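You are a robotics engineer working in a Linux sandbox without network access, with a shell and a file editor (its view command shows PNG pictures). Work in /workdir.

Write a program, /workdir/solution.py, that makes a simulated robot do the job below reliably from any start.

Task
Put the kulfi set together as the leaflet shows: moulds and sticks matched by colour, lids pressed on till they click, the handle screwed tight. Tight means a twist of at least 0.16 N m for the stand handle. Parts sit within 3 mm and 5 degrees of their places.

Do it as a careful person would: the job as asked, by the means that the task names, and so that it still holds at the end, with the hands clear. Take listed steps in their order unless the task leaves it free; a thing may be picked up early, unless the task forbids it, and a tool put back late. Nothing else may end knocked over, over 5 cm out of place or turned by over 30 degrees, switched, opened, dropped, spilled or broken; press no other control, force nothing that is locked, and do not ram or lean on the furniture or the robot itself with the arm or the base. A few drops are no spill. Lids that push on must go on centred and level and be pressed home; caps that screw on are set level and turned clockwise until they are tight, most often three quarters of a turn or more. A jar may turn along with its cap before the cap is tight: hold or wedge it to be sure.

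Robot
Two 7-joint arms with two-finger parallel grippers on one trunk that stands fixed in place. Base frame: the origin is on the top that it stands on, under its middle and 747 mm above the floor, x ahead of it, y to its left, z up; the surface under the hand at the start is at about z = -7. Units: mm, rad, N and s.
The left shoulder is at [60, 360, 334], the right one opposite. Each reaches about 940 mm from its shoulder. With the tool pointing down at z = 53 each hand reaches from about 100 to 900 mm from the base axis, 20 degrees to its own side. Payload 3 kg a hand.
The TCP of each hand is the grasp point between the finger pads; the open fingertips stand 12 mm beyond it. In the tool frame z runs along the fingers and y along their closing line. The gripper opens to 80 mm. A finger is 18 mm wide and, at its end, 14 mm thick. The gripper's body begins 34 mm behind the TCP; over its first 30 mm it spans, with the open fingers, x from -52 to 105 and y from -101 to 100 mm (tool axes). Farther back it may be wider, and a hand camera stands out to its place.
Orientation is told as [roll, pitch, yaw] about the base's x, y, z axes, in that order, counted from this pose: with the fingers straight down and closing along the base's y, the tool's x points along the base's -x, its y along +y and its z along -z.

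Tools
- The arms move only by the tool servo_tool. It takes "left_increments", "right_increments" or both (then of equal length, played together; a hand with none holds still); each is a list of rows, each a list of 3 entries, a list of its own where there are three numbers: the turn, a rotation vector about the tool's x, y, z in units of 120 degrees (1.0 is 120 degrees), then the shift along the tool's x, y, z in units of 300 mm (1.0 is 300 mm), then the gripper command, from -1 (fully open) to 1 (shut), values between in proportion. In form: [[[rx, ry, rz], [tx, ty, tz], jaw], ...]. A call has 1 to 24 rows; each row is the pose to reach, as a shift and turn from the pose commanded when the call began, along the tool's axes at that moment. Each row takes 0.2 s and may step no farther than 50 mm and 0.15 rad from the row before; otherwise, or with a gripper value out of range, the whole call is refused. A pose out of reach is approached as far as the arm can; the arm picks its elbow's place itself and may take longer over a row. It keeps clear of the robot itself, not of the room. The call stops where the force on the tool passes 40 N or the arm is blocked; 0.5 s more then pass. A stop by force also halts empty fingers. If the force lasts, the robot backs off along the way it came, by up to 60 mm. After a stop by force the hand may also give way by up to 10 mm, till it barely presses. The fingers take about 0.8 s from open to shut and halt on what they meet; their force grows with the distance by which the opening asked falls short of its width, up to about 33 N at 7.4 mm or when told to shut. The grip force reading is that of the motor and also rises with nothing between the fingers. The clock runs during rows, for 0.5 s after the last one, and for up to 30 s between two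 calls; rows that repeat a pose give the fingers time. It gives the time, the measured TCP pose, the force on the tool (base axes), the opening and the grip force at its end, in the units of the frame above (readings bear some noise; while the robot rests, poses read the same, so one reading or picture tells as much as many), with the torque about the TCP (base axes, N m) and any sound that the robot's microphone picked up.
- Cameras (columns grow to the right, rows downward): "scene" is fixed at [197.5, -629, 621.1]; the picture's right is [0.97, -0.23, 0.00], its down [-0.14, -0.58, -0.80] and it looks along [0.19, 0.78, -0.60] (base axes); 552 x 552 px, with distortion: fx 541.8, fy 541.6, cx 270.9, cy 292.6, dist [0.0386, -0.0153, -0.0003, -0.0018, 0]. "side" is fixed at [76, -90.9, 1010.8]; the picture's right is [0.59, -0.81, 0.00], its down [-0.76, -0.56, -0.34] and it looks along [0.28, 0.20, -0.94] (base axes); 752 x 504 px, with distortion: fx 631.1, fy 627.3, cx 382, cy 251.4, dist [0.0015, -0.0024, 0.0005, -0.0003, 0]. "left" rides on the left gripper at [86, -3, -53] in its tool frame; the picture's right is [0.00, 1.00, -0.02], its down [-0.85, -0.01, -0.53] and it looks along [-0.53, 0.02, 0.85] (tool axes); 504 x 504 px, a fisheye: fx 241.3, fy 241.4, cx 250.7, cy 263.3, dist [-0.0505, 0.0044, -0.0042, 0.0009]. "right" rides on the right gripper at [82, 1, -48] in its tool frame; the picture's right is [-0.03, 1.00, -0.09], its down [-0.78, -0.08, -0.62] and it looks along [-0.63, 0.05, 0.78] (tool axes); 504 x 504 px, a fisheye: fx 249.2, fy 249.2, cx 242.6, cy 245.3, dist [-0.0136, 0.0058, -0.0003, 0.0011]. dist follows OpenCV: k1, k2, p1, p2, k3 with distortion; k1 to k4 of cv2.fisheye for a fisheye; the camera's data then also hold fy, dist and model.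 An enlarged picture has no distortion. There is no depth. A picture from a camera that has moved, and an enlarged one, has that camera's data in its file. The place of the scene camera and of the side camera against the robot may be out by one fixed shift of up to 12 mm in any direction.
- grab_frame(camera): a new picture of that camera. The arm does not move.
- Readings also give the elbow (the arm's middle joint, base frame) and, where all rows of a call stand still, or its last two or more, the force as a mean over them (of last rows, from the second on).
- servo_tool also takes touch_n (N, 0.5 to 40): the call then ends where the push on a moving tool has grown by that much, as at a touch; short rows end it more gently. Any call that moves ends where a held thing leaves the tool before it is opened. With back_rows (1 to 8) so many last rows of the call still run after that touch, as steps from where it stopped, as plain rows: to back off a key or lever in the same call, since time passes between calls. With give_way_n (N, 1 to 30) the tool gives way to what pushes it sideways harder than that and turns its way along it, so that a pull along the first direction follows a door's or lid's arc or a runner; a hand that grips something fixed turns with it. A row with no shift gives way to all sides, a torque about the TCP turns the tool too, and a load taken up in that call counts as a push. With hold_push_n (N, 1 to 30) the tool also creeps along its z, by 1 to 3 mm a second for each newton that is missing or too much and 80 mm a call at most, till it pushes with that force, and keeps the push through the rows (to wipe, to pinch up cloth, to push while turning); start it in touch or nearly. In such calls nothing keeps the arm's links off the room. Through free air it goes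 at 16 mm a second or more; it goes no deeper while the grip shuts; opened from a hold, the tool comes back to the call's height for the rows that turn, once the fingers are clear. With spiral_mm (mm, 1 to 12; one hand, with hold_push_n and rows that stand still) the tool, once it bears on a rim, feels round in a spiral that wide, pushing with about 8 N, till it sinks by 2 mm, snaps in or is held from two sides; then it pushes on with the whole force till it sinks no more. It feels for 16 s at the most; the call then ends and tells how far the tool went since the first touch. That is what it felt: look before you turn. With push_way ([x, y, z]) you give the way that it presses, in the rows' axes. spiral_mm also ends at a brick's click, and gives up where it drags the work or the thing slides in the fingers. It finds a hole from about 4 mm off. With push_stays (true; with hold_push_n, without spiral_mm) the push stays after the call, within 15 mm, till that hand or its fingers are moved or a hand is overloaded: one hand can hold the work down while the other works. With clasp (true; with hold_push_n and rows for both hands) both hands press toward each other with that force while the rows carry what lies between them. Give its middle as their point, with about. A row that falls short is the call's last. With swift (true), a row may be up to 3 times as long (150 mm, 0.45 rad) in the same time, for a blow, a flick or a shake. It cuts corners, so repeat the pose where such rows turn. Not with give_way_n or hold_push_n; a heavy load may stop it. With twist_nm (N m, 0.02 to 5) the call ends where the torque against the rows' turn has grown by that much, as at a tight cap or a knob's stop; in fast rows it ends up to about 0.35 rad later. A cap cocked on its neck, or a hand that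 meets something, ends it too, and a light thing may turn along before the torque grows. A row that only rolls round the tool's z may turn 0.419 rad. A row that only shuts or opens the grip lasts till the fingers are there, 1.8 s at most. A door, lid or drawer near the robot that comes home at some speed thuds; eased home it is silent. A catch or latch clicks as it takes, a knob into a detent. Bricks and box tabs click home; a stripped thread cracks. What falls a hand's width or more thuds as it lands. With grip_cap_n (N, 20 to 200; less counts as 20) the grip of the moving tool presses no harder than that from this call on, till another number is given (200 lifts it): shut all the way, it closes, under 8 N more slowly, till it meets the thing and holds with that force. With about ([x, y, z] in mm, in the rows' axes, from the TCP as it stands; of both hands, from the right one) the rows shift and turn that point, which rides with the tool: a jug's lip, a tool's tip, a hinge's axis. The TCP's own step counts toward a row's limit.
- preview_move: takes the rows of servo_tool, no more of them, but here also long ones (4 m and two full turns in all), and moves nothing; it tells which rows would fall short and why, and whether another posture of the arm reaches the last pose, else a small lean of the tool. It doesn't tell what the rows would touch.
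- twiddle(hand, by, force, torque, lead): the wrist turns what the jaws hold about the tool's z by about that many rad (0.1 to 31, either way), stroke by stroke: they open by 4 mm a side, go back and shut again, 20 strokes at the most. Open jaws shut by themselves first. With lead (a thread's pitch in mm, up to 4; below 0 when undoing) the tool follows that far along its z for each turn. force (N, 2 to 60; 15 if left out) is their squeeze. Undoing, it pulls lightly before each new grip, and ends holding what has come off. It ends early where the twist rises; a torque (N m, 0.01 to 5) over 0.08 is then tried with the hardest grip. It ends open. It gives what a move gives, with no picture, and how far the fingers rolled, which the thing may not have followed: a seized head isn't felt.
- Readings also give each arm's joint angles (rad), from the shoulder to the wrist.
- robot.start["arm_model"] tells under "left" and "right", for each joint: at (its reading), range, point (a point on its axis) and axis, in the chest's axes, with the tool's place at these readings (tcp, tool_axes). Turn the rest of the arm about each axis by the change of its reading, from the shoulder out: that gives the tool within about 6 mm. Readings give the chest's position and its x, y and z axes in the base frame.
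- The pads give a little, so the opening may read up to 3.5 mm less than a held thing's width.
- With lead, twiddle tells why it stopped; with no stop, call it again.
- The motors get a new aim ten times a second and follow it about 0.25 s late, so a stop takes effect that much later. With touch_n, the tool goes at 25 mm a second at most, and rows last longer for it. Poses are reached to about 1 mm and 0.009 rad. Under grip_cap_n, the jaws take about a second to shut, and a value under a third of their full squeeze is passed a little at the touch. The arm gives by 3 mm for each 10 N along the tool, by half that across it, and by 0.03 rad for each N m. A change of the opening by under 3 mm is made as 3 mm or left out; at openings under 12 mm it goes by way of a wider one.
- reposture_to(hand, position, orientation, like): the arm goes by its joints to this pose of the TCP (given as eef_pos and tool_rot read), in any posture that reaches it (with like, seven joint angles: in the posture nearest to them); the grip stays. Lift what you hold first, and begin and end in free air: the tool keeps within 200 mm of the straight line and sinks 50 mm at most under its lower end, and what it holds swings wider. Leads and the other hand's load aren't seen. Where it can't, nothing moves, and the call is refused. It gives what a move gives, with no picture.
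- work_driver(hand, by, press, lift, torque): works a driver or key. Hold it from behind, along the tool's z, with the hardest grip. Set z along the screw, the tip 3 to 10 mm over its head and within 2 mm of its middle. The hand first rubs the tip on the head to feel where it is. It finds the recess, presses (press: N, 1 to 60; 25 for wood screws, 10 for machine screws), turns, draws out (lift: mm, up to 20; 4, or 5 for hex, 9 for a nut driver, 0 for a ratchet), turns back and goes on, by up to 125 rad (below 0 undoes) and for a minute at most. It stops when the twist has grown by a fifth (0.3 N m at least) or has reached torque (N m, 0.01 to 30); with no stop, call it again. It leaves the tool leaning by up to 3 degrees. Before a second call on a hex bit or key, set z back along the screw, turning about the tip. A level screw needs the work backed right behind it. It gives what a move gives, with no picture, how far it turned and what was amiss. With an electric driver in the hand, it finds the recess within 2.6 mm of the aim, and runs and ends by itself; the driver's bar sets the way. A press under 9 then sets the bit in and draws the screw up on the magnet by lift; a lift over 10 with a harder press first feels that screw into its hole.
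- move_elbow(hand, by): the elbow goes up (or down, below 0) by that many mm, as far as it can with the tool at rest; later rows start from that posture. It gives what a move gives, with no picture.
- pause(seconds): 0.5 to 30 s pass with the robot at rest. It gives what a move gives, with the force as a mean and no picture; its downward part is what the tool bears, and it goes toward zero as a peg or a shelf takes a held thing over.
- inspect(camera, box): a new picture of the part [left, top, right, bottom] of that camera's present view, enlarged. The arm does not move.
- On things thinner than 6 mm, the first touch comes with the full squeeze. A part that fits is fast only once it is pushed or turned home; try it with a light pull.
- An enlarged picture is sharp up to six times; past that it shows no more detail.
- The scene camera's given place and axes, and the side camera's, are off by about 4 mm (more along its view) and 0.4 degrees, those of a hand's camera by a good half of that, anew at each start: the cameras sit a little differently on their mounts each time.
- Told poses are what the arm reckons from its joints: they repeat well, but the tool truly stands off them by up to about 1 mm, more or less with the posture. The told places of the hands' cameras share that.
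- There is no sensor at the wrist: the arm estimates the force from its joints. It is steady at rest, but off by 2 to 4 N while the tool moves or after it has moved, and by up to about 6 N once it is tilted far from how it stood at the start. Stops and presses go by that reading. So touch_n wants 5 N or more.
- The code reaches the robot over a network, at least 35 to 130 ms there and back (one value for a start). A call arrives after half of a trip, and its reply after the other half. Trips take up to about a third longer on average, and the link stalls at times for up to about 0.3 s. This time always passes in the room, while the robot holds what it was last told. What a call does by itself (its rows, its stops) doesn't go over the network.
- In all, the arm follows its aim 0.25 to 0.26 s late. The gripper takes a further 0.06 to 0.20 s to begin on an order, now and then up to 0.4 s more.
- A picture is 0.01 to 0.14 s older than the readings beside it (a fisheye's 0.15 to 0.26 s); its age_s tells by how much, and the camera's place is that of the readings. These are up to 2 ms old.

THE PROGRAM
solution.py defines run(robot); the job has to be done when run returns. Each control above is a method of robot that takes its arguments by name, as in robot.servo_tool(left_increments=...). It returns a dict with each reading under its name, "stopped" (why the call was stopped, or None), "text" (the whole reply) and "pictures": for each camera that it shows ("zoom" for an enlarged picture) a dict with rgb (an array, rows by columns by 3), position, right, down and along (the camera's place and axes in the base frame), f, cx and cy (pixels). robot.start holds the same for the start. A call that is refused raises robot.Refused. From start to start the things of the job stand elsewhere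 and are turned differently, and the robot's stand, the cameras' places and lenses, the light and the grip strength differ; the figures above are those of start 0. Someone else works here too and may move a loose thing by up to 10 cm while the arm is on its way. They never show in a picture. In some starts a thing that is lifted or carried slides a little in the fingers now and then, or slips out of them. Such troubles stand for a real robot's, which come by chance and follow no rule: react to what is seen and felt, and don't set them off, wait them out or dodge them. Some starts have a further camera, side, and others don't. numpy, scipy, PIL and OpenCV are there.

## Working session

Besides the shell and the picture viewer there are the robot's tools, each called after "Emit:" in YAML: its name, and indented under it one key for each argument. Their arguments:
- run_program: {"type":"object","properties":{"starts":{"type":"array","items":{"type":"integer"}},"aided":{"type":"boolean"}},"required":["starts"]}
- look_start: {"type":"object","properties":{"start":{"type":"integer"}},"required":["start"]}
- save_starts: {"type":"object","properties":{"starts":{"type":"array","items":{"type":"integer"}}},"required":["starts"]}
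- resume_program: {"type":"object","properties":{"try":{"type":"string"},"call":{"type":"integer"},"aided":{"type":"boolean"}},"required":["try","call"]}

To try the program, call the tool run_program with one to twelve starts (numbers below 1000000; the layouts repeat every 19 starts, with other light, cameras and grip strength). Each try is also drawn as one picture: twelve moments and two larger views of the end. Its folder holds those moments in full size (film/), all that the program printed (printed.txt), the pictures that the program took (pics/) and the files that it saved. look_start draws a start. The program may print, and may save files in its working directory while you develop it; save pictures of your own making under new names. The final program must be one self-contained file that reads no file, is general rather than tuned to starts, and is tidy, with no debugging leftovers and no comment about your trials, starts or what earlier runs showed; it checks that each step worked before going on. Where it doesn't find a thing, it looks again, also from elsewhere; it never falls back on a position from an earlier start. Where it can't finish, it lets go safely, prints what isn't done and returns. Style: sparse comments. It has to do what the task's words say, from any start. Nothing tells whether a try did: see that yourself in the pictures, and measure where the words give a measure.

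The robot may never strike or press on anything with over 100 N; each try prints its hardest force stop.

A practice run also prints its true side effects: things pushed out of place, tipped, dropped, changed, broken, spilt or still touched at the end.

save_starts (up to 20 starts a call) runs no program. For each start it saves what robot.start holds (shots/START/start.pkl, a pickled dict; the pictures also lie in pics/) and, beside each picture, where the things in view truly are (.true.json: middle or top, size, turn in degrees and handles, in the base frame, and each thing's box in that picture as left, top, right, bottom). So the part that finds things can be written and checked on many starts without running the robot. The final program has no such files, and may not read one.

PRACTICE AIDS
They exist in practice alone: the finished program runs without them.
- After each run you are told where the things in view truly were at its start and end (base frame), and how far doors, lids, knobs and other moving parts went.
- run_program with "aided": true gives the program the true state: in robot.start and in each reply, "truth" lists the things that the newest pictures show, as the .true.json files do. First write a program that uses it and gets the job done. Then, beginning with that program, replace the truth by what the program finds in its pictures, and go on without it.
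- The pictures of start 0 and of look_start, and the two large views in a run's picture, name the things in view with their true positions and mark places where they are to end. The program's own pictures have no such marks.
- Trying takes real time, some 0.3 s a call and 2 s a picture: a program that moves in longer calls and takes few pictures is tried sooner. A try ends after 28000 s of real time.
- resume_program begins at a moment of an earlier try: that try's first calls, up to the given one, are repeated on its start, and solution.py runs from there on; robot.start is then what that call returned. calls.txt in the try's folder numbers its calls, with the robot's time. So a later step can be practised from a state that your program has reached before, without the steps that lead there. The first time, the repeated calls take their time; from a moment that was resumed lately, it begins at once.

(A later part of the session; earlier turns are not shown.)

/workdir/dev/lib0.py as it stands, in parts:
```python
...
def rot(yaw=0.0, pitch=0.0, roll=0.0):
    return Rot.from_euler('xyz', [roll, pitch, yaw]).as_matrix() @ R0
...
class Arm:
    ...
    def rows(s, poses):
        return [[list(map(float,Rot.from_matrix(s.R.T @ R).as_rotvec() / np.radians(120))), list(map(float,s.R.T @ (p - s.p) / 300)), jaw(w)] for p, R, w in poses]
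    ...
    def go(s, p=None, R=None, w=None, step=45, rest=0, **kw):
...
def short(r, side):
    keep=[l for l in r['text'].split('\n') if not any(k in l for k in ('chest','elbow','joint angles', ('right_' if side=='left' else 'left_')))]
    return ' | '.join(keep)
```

```bash
cd /workdir && ls runs/002_start0 runs/002_start0/*/ && cat runs/002_start0/calls.txt | cut -c1-200 && cut -c1-400 runs/002_start0/printed.txt | head -40
```

```text
runs/002_start0:
calls.txt
film
film.png
pics
printed.txt
solution.py

runs/002_start0/film/:
00_0s.png
01_0s.png
02_0s.png
03_6s.png
04_6s.png
05_6s.png
06_6s.png
07_6s.png
08_6s.png
09_9s.png
10_9s.png
11_9s.png

runs/002_start0/pics/:
000_left.json
000_left.png
000_right.json
000_right.png
000_scene.json
000_scene.png
000_side.json
000_side.png
002_left.json
002_left.png
003_zoom.json
003_zoom.png
004_zoom.json
004_zoom.png
005_zoom.json
005_zoom.png
006_zoom.json
006_zoom.png
008_left.json
008_left.png
009_zoom.json
009_zoom.png
010_zoom.json
010_zoom.png
013_left.json
013_left.png
014_zoom.json
014_zoom.png
017_right.json
017_right.png
018_zoom.json
018_zoom.png
019_zoom.json
019_zoom.png
1 1.8 s servo_tool
2 1.8 s grab_frame
3 1.9 s inspect
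4 2.0 s inspect
5 2.0 s inspect
6 2.1 s inspect
7 4.5 s servo_tool
8 4.5 s grab_frame
9 4.6 s inspect
10 4.7 s inspect
11 6.0 s servo_tool
12 6.0 s grab_frame
13 6.1 s inspect
14 7.9 s servo_tool
15 9.2 s servo_tool
16 9.3 s grab_frame
17 9.4 s inspect
18 9.4 s inspect
[{'name': 'kulfi stand', 'centre': [300.0, 173.0, 35.0], 'size': [178.0, 178.0, 84.0], 'yaw': -106.0, 'tilt': 0, 'foot_top_z': [-7.0, 77.0]}, {'name': 'yellow kulfi mould', 'centre': [272.0, 309.0, 38.0], 'size': [43.0, 43.0, 82.0], 'yaw': -29.0, 'tilt': 0, 'foot_top_z': [-3.0, 79.0]}, {'name': 'yellow kulfi stick', 'centre': [455.0, -49.0, 53.0], 'size': [15.0, 15.0, 114.0], 'yaw': -94.0, 'tilt':
time: 1.8
left_eef_pos: [400.0, 189.5, 299.4]
left_tool_rot: [0.0, -0.005, 0.0]
left_contact_force: [0.9, -1.4, 1.1]
left_moment: [0.21, 0.18, -0.04]
left_width: 80.0
left_gripper_force: 0.1
left_joint angles: [0.312, -0.485, 0.148, 2.644, 0.082, 0.976, 0.4]
left_elbow: [-15.9, 372.1, 652.0]
right_eef_pos: [513.0, -274.1, 288.2]
right_tool_rot: [0.0, 0.002, 0.002]
right_contact_force: [-0.1, -0.3, -0.3]
right_moment: [-0.01, 0.02, 0.01]
right_width: 80.0
right_gripper_force: 0.1
right_joint angles: [0.101, -0.206, 0.086, 2.419, 0.021, 0.927, 0.169]
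right_elbow: [75.0, -351.0, 659.9]
left joints allow a turn about the tool's z of: [4.887, -2.269]
chest position: [-0.1, -0.1, 334.1]
chest axes: [[1.0, 0.0001, 0.0], [-0.0001, 1.0, 0.0], [0.0, 0.0, 1.0]] ['stopped', 'text', 'time', 'left_eef_pos', 'left_tool_rot', 'left_contact_force', 'left_moment', 'left_width', 'left_gripper_force', 'left_joint angles', 'left_elbow', 'right_eef_pos', 'right_tool_rot', 'right_contact_force', 'right_moment', 'right_width', 'right_gripper_force', 'right_joint angles', 'right_elbow', "left joint
taken ['stopped', 'text', 'taken', 'truth', 'pictures'] 0.6360993385314941
zoom 249.71332390516912 343.31641866879954 150 {'position': array([314.6, 186.3, 352.8]), 'right': array([-0.0038,  0.9999,  0.0177]), 'down': array([ 0.8448, -0.0062,  0.5351]), 'along': array([ 0.5351,  0.0169, -0.8447]), 'f': 117.5, 'cx': 251.8, 'cy': 251.8, 'age_s': 0.253, 'rgb': (504, 504, 3)} 0.49 times; it has an f, cx and cy of its own 0.4466063976287842
zoom 314.00757688452006 363.5613707856631 80 {'position': array([314.5, 186.2, 353. ]), 'right': array([-0.0037,  0.9999,  0.0175]), 'down': array([ 0.8452, -0.0062,  0.5344]), 'along': array([ 0.5345,  0.0168, -0.8451]), 'f': 441.7, 'cx': 56.1, 'cy': -36.3, 'age_s': 0.246, 'rgb': (504, 504, 3)} 1.83 times; it has an f, cx and cy of its own 0.37502455711364746
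zoom 185.83475978684837 364.97127892408025 80 {'position': array([314.6, 186.1, 353.1]), 'right': array([-0.0036,  0.9999,  0.0174]), 'down': array([ 0.8453, -0.0062,  0.5343]), 'along': array([ 0.5343,  0.0167, -0.8452]), 'f': 433.7, 'cx': 453.4, 'cy': -37.5, 'age_s': 0.24, 'rgb': (504, 504, 3)} 1.80 times; it has an f, cx and cy of its own 0.36176300048828125
zoom 302.2229777393334 299.26910094058513 70 {'position': array([314.6, 186.1, 353.2]), 'right': array([-0.0036,  0.9999,  0.0174]), 'down': array([ 0.8455, -0.0063,  0.534 ]), 'along': array([ 0.534 ,  0.0167, -0.8454]), 'f': 723.2, 'cx': 60.5, 'cy': 116.3, 'age_s': 0.234, 'rgb': (504, 504, 3)} 3.00 times; it has an f, cx and cy of its own 0.3757898807525635
zoom 252.08580524137056 309.56338100913035 130 {'position': array([165.2, 168.8, 183.3]), 'right': array([-0.0037,  0.9999,  0.0179]), 'down': array([ 0.8458, -0.0064,  0.5335]), 'along': array([ 0.5336,  0.0171, -0.8456]), 'f': 304.4, 'cx': 248.3, 'cy': 144.7, 'age_s': 0.232, 'rgb': (504, 504, 3)} 1.26 times; it has an f, cx and cy of its own 0.42572641372680664
zoom 252.84243917723762 332.4360847210157 42 {'position': array([165.2, 169. , 183.3]), 'right': array([-0.0036,  0.9999,  0.0179]), 'down': array([ 0.8459, -0.0064,  0.5333]), 'along': array([ 0.5334,  0.0171, -0.8458]), 'f': 1273.2, 'cx': 244.2, 'cy': -141.5, 'age_s': 0.236, 'rgb': (504, 504, 3)} 5.28 times; it has an f, cx and cy of its own 0.3847053050994873
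zoom 381.3262839857084 378.729701539971 60 {'position': array([176.9, 195. , 184. ]), 'right': array([-0.0033,  0.9998,  0.0222]), 'down': array([ 0.8479, -0.009 ,  0.53  ]), 'along': array([ 0.5301,  0.0206, -0.8477]), 'f': 264.5, 'cx': -63.5, 'cy': -63.5, 'age_s': 0.239, 'rgb': (504, 504, 3)} 1.10 times; it has an f, cx and cy of its own 0.3752415180206299
zoom 264.55370234270987 254.95283021579692 60 {'position': array([ 246.5, -108.6,  118.6]), 'right': array([0.0317, 0.9955, 0.0895]), 'down': array([ 0.7786, -0.0807,  0.6222]), 'along': array([ 0.6267,  0.0499, -0.7777]), 'f': 984.8, 'cx': 158.8, 'cy': 213.7, 'age_s': 0.181, 'rgb': (504, 504, 3)} 3.95 times; it has an f, cx and cy of its own 0.40097808837890625
zoom 241.57027468571903 390.7807911630182 80 {'position': array([ 246.6, -108.6,  118.6]), 'right': array([0.0318, 0.9955, 0.0898]), 'down': array([ 0.7786, -0.081 ,  0.6223]), 'along': array([ 0.6268,  0.0501, -0.7776]), 'f': 460.5, 'cx': 256.8, 'cy': -122.6, 'age_s': 0.175, 'rgb': (504, 504, 3)} 1.85 times; it has an f, cx and cy of its own 0.3964719772338867
```

View /workdir/runs/002_start0/film.png

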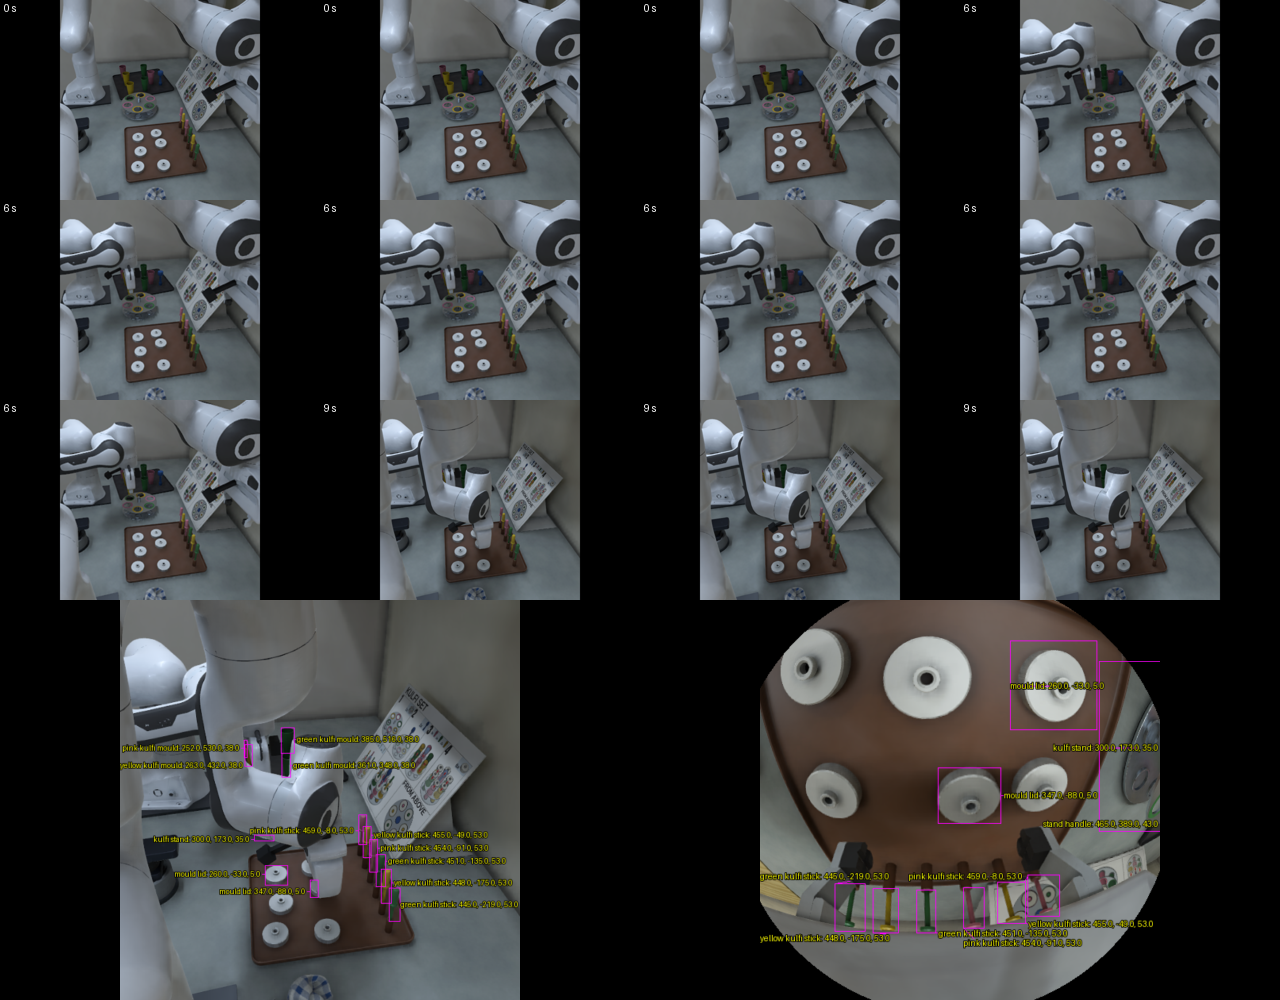

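```bash
cd /workdir && cat > dev/sheet.py <<'EOF'
import sys, cv2, numpy as np
def sheet(ims,n,w,h):
    o=[]
    for im in ims:
        s=min(w/im.shape[1],h/im.shape[0]); t=cv2.resize(im,None,fx=s,fy=s,interpolation=cv2.INTER_AREA if s<1 else cv2.INTER_CUBIC); c=np.zeros((h,w,3),np.uint8); c[:min(h,t.shape[0]),:min(w,t.shape[1])]=t[:h,:w]; o.append(c)
    while len(o)%n: o.append(np.zeros((h,w,3),np.uint8))
    return np.vstack([np.hstack(o[i:i+n]) for i in range(0,len(o),n)])
if __name__=='__main__':
    out,n,w=sys.argv[1],int(sys.argv[2]),int(sys.argv[3])
    ims=[]
    for f in sys.argv[4:]:
        im=cv2.imread(f)
        import json,os
        j=f[:-4]+'.json'
        if os.path.exists(j) and json.load(open(j))['down'][2]>0: im=im[::-1,::-1].copy()
        cv2.putText(im,f.split('/')[-1][:-4],(4,16),0,0.55,(0,255,255),1); ims.append(im)
    cv2.imwrite(out,sheet(ims,n,w,w))
EOF
P=runs/002_start0/pics; python3 dev/sheet.py my/a.png 3 560 $P/004_zoom.png $P/005_zoom.png $P/006_zoom.png $P/008_left.png $P/009_zoom.png $P/010_zoom.png $P/014_zoom.png $P/018_zoom.png $P/019_zoom.png
```

```text
(no output)
```

View /workdir/my/a.png

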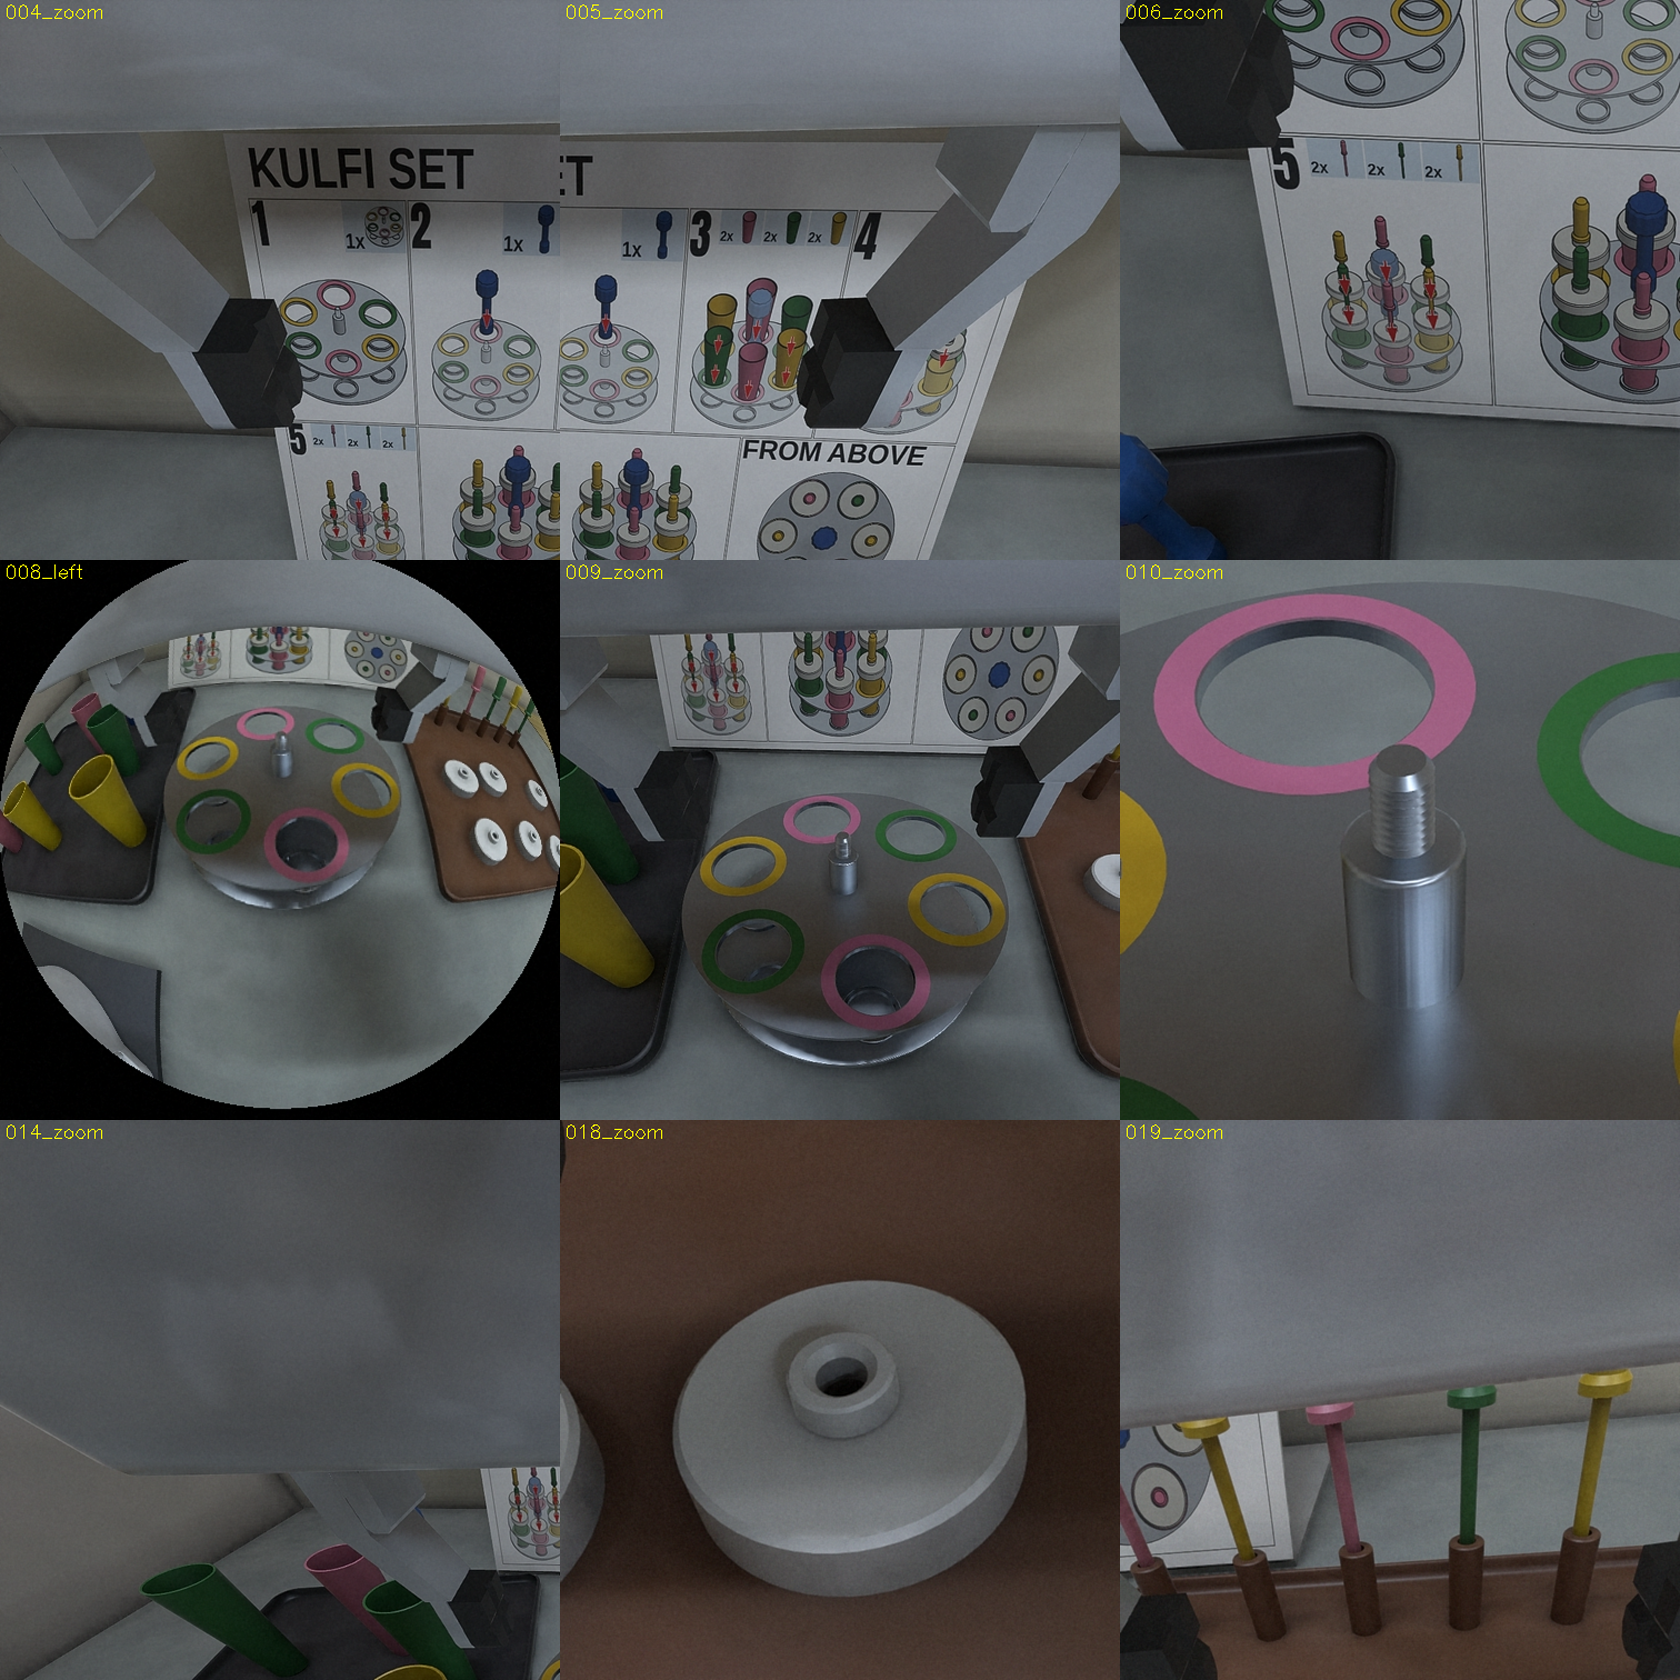

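```bash
cd /workdir && cat > dev/kin.py <<'EOF'
import numpy as np, pickle
from scipy.spatial.transform import Rotation as Rot
from scipy.optimize import least_squares
R0=np.diag([-1.,1,-1])
class Chain:
    def __init__(s, start, side):
        m=start['arm_model'][side]
        s.at=np.array(m['at']); s.lo,s.hi=np.array(m['range']).T
        o=np.array(start['chest position'])
        s.pt=np.array(m['point'])+o; s.ax=np.array(m['axis']); s.ax/=np.linalg.norm(s.ax,axis=1)[:,None]
        s.tcp=np.array(m['tcp'])+o; s.R=np.array(m['tool_axes']).T
    def fk(s,q):
        R=np.eye(3); t=np.zeros(3); P=[];A=[]
        Rs=Rot.from_rotvec(s.ax*(q-s.at)[:,None]).as_matrix()
        for i in range(7):
            P.append(R@s.pt[i]+t); A.append(R@s.ax[i])
            t=t+R@(s.pt[i]-Rs[i]@s.pt[i]); R=R@Rs[i]
        return R@s.tcp+t, R@s.R, np.array(P), np.array(A)
    def ik(s,p,R,q0,margin=0.03,w=0.0):
        def f(q):
            a,B,_,_=s.fk(q); return np.r_[(a-p),200*Rot.from_matrix(B@R.T).as_rotvec(),w*(q-q0)]
        def J(q):
            a,B,P,A=s.fk(q); return np.vstack([np.cross(A,a-P).T,200*A.T,w*np.eye(7)])
        r=least_squares(f,np.clip(q0,s.lo+margin+1e-3,s.hi-margin-1e-3),J,bounds=(s.lo+margin,s.hi-margin),max_nfev=60)
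        return r.x,np.linalg.norm(r.fun[:6])
EOF
cat > dev/t1.py <<'EOF'
import sys; sys.path.insert(0,'dev')
from kin import *
import json,glob
s=pickle.load(open('shots/0/start.pkl','rb'))
C=Chain(s,'left')
print(C.fk(np.array([0.312, -0.485, 0.148, 2.644, 0.082, 0.976, 0.4]))[0])
for z in [20,50,75,100,130,160,190,220,260,300,340]:
    row=''
    for d in range(140,340,10):
        p=np.array([60+d,360,z]); c='.'
        q,e=C.ik(p,R0,np.array([0,-0.2,0,2.9,0,1.5,0.]),w=0.01)
        if e<0.5 and abs(q[4])<0.3: c='N'
        else:
            q,e=C.ik(p,R0,np.array([0.5,-0.3,-0.8,2.9,1.0,1.5,-1.]),w=0.01)
            if e<0.5 and q[5]<1.57+0.01 : c='s'
            elif e<0.5: c='?'
        Rf=Rot.from_euler('z',-1.0).as_matrix()@R0
        ok=False
        for sg in (1,-1):
            for q7 in (-2,1):
                q,e=C.ik(p,Rf,np.array([0.3*sg,0,0,2.9,2.4*sg,2.0,q7]),w=0.01)
                if e<0.5 and abs(q[4])>1.6: ok=True; qq=q
        row+=c+('F' if ok else ' ')+' '
    print('%3d'%z,row,np.round(qq,2))
print('   ',' '.join('%2d'%(d//10) for d in range(140,340,10)))
for i in range(19):
    T={}
    for f in glob.glob(f'shots/{i}/pics/*.true.json'):
        for t in json.load(open(f))['things']: T[(t['name'],tuple(t['centre']))]=t
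    d=sorted((int(np.hypot(t['centre'][0]-60,abs(t['centre'][1])-360)),t['name'].split()[-1]) for t in T.values())
    print(i,[x for x in d if x[0]<310 or x[1]=='stand'])
EOF
python3 dev/t1.py
```

```text
[400.31496095 189.96786646 299.33001672]
 20 sF sF sF sF sF sF sF sF sF sF sF sF sF sF s  s  s  s  s  s   [-0.62  0.32  0.27  2.84 -1.6   0.08  0.24]
 50 sF sF sF sF sF sF sF sF sF .  s  s  s  s  s  s  s  s  s  s   [ 0.67  0.27 -1.01  2.95 -1.76 -0.23  0.45]
 75 .F .F .F .F .F .F .F .F .F .F .F .  s  s  s  s  s  N  N  N   [ 0.87  0.3  -1.11  2.78 -2.25 -0.35  1.06]
100 .  .  .  .  .  .  .  .  .  .  .F .F .  s  s  s  s  N  N  N   [ 1.01  0.26 -1.19  2.7  -2.51 -0.42  1.38]
130 .  .  .  .  .  .  .  .  .  .  .  .  .  s  s  s  s  N  N  N   [ 1.01  0.26 -1.19  2.7  -2.51 -0.42  1.38]
160 .  .  .  .  .  .  .  .  .  .  .  .  .  s  s  s  s  N  N  N   [ 1.01  0.26 -1.19  2.7  -2.51 -0.42  1.38]
190 .  .  .  .  .  .  .  .  .  .  .  .  s  s  s  s  N  N  N  N   [ 1.01  0.26 -1.19  2.7  -2.51 -0.42  1.38]
220 .  .  .  .  .  .  .  .  .  .  .  ?  s  s  s  N  N  N  N  N   [ 1.01  0.26 -1.19  2.7  -2.51 -0.42  1.38]
260 .  .  .  .  .  .  .  .  .  ?  s  s  s  N  N  N  N  N  N  N   [ 1.01  0.26 -1.19  2.7  -2.51 -0.42  1.38]
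300 .  .  .  .  .  ?  ?  s  s  N  N  N  N  N  N  N  N  N  N  N   [ 1.01  0.26 -1.19  2.7  -2.51 -0.42  1.38]
340 N  N  N  N  N  N  N  N  N  N  N  N  N  N  N  N  N  N  N  N   [ 1.01  0.26 -1.19  2.7  -2.51 -0.42  1.38]
    14 15 16 17 18 19 20 21 22 23 24 25 26 27 28 29 30 31 32 33
0 [(215, 'mould'), (218, 'mould'), (256, 'mould'), (301, 'mould'), (304, 'stand')]
1 [(216, 'mould'), (223, 'mould'), (274, 'stand'), (281, 'mould'), (291, 'mould')]
2 [(256, 'mould'), (279, 'mould'), (300, 'mould'), (360, 'stand')]
3 [(230, 'mould'), (273, 'mould'), (307, 'mould'), (342, 'stand')]
4 [(236, 'mould'), (257, 'mould'), (293, 'mould'), (304, 'mould'), (337, 'stand')]
5 [(179, 'mould'), (181, 'mould'), (193, 'mould'), (254, 'mould'), (262, 'mould'), (276, 'mould'), (370, 'stand')]
6 [(189, 'lid'), (200, 'mould'), (216, 'mould'), (276, 'mould'), (282, 'mould'), (286, 'mould'), (450, 'stand')]
7 [(233, 'mould'), (254, 'mould'), (369, 'stand')]
8 [(204, 'mould'), (267, 'mould'), (300, 'mould'), (340, 'stand')]
9 [(225, 'mould'), (252, 'mould'), (308, 'mould'), (351, 'stand')]
10 [(171, 'mould'), (232, 'mould'), (253, 'mould'), (295, 'mould'), (296, 'mould'), (301, 'stand')]
11 [(167, 'mould'), (201, 'mould'), (232, 'mould'), (251, 'mould'), (286, 'mould'), (397, 'stand')]
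12 [(262, 'mould'), (398, 'stand')]
13 [(156, 'mould'), (204, 'mould'), (244, 'mould'), (263, 'mould'), (273, 'mould'), (300, 'stand'), (302, 'mould')]
14 [(207, 'mould'), (215, 'mould'), (289, 'mould'), (300, 'mould'), (314, 'stand')]
15 [(197, 'mould'), (222, 'mould'), (262, 'mould'), (284, 'mould'), (306, 'mould'), (340, 'stand')]
16 [(242, 'mould'), (286, 'mould'), (289, 'mould'), (375, 'stand')]
17 [(203, 'mould'), (211, 'mould'), (246, 'mould'), (253, 'lid'), (290, 'mould'), (304, 'mould'), (309, 'mould'), (344, 'stand')]
18 [(210, 'mould'), (237, 'mould'), (269, 'mould'), (302, 'mould'), (362, 'stand')]
```

```bash
cd /workdir && cat >> dev/lib0.py <<'EOF'
def project(pic, P):
    d = np.asarray(P, float) - pic['position']
    x, y, z = d @ pic['right'], d @ pic['down'], d @ pic['along']
    r = np.hypot(x, y); th = np.arctan2(r, z); k = pic['dist']
    td = th * (1 + k[0]*th**2 + k[1]*th**4 + k[2]*th**6 + k[3]*th**8)
    return np.array([pic['cx'] + pic['f']*td*x/r, pic['cy'] + pic['fy']*td*y/r])
def zoom(robot, side, pic, P, rad):
    u, v = project(pic, P); half = max(30,pic['f']*rad/np.linalg.norm(np.array(P)-pic['position']))
    r = robot.inspect(camera=side, box=[int(max(0,u-half)), int(max(0,v-half)), int(u+half), int(v+half)])
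    return r['pictures']['zoom']
def grab(robot, side):
    robot.pause(seconds=0.6)
    return robot.grab_frame(camera=side)['pictures'][side]
EOF
cat dev/lib0.py > solution.py; cat >> solution.py <<'EOF'
def run(robot):
    L, R = Arm(robot, 'left'), Arm(robot, 'right')
    L.go([465, 389, 260]); L.go([465, 389, 78], w=55)
    r=L.go(w=0); print(short(r,'left'))
    L.go([465, 389, 230]); r=L.go([400, 190, 230]); print(short(r,'left'))
    r=R.go([400,-30,260], rot(np.pi/2,-0.8)); r=R.go([400,-10,190]); print(short(r,'right'))
    pic=grab(robot,'right')
    zoom(robot,'right',pic,[380,190,260],110)
    zoom(robot,'right',pic,[400,190,200],60)
    L.go(R=rot(-np.pi/2))
    pic=grab(robot,'right')
    zoom(robot,'right',pic,[400,190,250],115)
    zoom(robot,'right',pic,[400,190,240],45)
    pic=grab(robot,'left')
    zoom(robot,'left',pic,[400,190,190],55)
    L.go([465, 389, 230],rot()); L.go([465, 389, 90]); L.go([465, 389, 78.5],step=4); L.go(w=55); L.go([465, 389, 230])
    L.go([400, 190, 270],w=30)
    pic=grab(robot,'right')
    zoom(robot,'right',pic,[400,190,280],40)
    L.go(R=rot(-np.pi/2))
    pic=grab(robot,'right')
    zoom(robot,'right',pic,[400,190,280],40)
    L.go([430, 389, 270],rot(),w=80)
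    r=R.go([320,-10,60], rot(np.pi/2,-0.5)); print(short(r,'right'))
    pic=grab(robot,'right')
    zoom(robot,'right',pic,[300,173,35],100)
    R.go([330,-110,120], rot(0,-0.4));R.go([330,-110,45])
    pic=grab(robot,'right')
    zoom(robot,'right',pic,[452,-110,55],65)
    zoom(robot,'right',pic,[451,-135,90],28)
    R.go([400,-200,250], rot())
    t=time.time()
    r=robot.preview_move(left_increments=L.rows([(np.array([263,432,200.]),rot(0.34,0.45),60),(np.array([263,432,70.]),rot(0.34,0.45),60),(np.array([263,432,130.]),rot(0.34,0.1),60)])); print(r, time.time()-t)
    r=robot.preview_move(left_increments=L.rows([(np.array([263,432,200.]),rot(0.34,0.45),60),(np.array([263,432,70.]),rot(0.34,0.45),60)])); print(r)
    r=L.go([263,432,200],rot(0.34,0.45)); print(short(r,'left'),r['left_joint angles'])
    pic=grab(robot,'left')
    r=L.go([263,432,110],w=60); print(short(r,'left'),r['left_joint angles'])
    pic=grab(robot,'left')
    zoom(robot,'left',pic,[263,432,45],55)
EOF
```

```text
(no output)
```

Emit:
run_program:
  starts: [0]

```text
start 0: the program ran to its end; ended at 53 s after 53 calls; force stops 0; side effects: none; picture: runs/003_start0/film.png
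truly, at the start (base frame, mm): kulfi stand middle [300.0, 173.0, 35.0], turned -106.0 degrees; yellow kulfi mould middle [272.0, 309.0, 38.0], turned -29.0 degrees; yellow kulfi stick middle [455.0, -49.0, 53.0], turned -94.0 degrees; green kulfi mould middle [385.0, 516.0, 38.0], turned 75.0 degrees; green kulfi stick middle [451.0, -135.0, 53.0], turned -94.0 degrees; pink kulfi mould middle [252.0, 530.0, 38.0], turned -145.0 degrees; pink kulfi stick middle [459.0, -8.0, 53.0], turned -94.0 degrees; yellow kulfi mould middle [263.0, 432.0, 38.0], turned -12.0 degrees; yellow kulfi stick middle [448.0, -175.0, 53.0], turned -94.0 degrees; green kulfi mould middle [361.0, 348.0, 38.0], turned -81.0 degrees; green kulfi stick middle [445.0, -219.0, 53.0], turned -94.0 degrees; pink kulfi mould middle [412.0, 418.0, 38.0], turned 82.0 degrees; pink kulfi stick middle [454.0, -91.0, 53.0], turned -94.0 degrees; stand handle middle [465.0, 389.0, 43.0], turned 29.0 degrees; mould lid middle [347.0, -88.0, 5.0], turned -54.0 degrees; mould lid middle [260.0, -33.0, 5.0], turned -8.0 degrees
truly, at the end (base frame, mm): kulfi stand middle [300.0, 173.0, 35.0], turned -106.0 degrees; yellow kulfi mould middle [272.0, 309.0, 38.0], turned -29.0 degrees; yellow kulfi stick middle [455.0, -49.0, 53.0], turned -94.0 degrees; green kulfi mould middle [385.0, 516.0, 38.0], turned 75.0 degrees; green kulfi stick middle [451.0, -135.0, 53.0], turned -94.0 degrees; pink kulfi mould middle [252.0, 530.0, 38.0], turned -145.0 degrees; pink kulfi stick middle [459.0, -8.0, 53.0], turned -94.0 degrees; yellow kulfi mould middle [263.0, 432.0, 38.0], turned -12.0 degrees; yellow kulfi stick middle [448.0, -175.0, 53.0], turned -94.0 degrees; green kulfi mould middle [361.0, 348.0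, 38.0], turned -81.0 degrees; green kulfi stick middle [445.0, -219.0, 53.0], turned -94.0 degrees; pink kulfi mould middle [412.0, 418.0, 38.0], turned 82.0 degrees; pink kulfi stick middle [454.0, -91.0, 53.0], turned -94.0 degrees; stand handle middle [465.0, 389.0, 43.0], turned 29.0 degrees; mould lid middle [347.0, -88.0, 5.0], turned -54.0 degrees; mould lid middle [260.0, -33.0, 5.0], turned -8.0 degrees
time: 4.7 | left_eef_pos: [464.7, 388.5, 77.7] | left_tool_rot: [-0.002, -0.002, 0.0] | left_contact_force: [1.6, -1.7, 0.0] | left_mean force: [1.51, -1.83, -0.1] | left_moment: [0.24, 0.15, -0.01] | left_width: 32.9 | left_gripper_force: 33.1 | left joints allow a turn about the tool's z of: [4.363, -2.967]
time: 7.6 | left_eef_pos: [399.5, 189.2, 230.1] | left_tool_rot: [0.0, -0.002, 0.002] | left_contact_force: [1.2, -0.5, -1.8] | left_moment: [0.1, 0.33, -0.06] | left_width: 32.9 | left_gripper_force: 33.5 | left joints allow a turn about the tool's z of: [4.887, -2.269]
time: 11.7 | right_eef_pos: [400.2, -9.7, 190.1] | right_tool_rot: [0.003, -0.803, 1.571] | right_contact_force: [-0.5, -0.4, -1.3] | right_moment: [0.08, -0.12, 0.04] | right_width: 80.0 | right_gripper_force: 0.0 | right joints allow a turn about the tool's z of: [4.189, -1.396]
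time: 37.9 | right_eef_pos: [320.0, -9.8, 60.3] | right_tool_rot: [0.002, -0.501, 1.569] | right_contact_force: [-0.8, -1.1, -0.6] | right_moment: [0.05, 0.0, 0.06] | right_width: 80.0 | right_gripper_force: 0.1 | right joints allow a turn about the tool's z of: [5.76, -1.222]
{'stopped': None, 'text': 'left hand would fall short: row 3 (row 3: joint 4 at its end (1 is at the shoulder); short by 19.0 mm and 0.105 rad; another posture of the arm reaches the last pose)', 'left hand would fall short': 'row 3 (row 3: joint 4 at its end (1 is at the shoulder); short by 19.0 mm and 0.105 rad; another posture of the arm reaches the last pose)', 'pictures': {}} 0.22385692596435547
{'stopped': None, 'text': 'every row is in reach', 'every row is in reach': '', 'pictures': {}}
time: 49.6 | left_eef_pos: [262.6, 430.9, 200.0] | left_tool_rot: [0.0, 0.448, 0.345] | left_contact_force: [-1.0, -2.6, -0.3] | left_moment: [0.39, -0.1, -0.18] | left_width: 79.7 | left_gripper_force: 0.0 | left joints allow a turn about the tool's z of: [4.712, -3.142] [-0.166, -0.576, -0.195, 2.943, -0.096, 1.216, 0.093]
time: 51.8 | left_eef_pos: [262.4, 432.0, 110.0] | left_tool_rot: [0.0, 0.452, 0.344] | left_contact_force: [1.4, -1.5, -1.1] | left_moment: [0.08, 0.25, 0.03] | left_width: 59.8 | left_gripper_force: 0.1 | left joints allow a turn about the tool's z of: [4.363, -2.094] [-0.141, -0.239, -0.229, 2.995, -0.077, 0.834, 0.058]
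```

```bash
cd /workdir && P=runs/003_start0/pics; ls $P/*zoom.png; python3 dev/sheet.py my/a.png 4 504 $P/*zoom.png $(ls $P/*left.png | tail -1)
```

```text
runs/003_start0/pics/012_zoom.png
runs/003_start0/pics/013_zoom.png
runs/003_start0/pics/018_zoom.png
runs/003_start0/pics/019_zoom.png
runs/003_start0/pics/022_zoom.png
runs/003_start0/pics/033_zoom.png
runs/003_start0/pics/038_zoom.png
runs/003_start0/pics/044_zoom.png
runs/003_start0/pics/050_zoom.png
runs/003_start0/pics/051_zoom.png
runs/003_start0/pics/062_zoom.png
```

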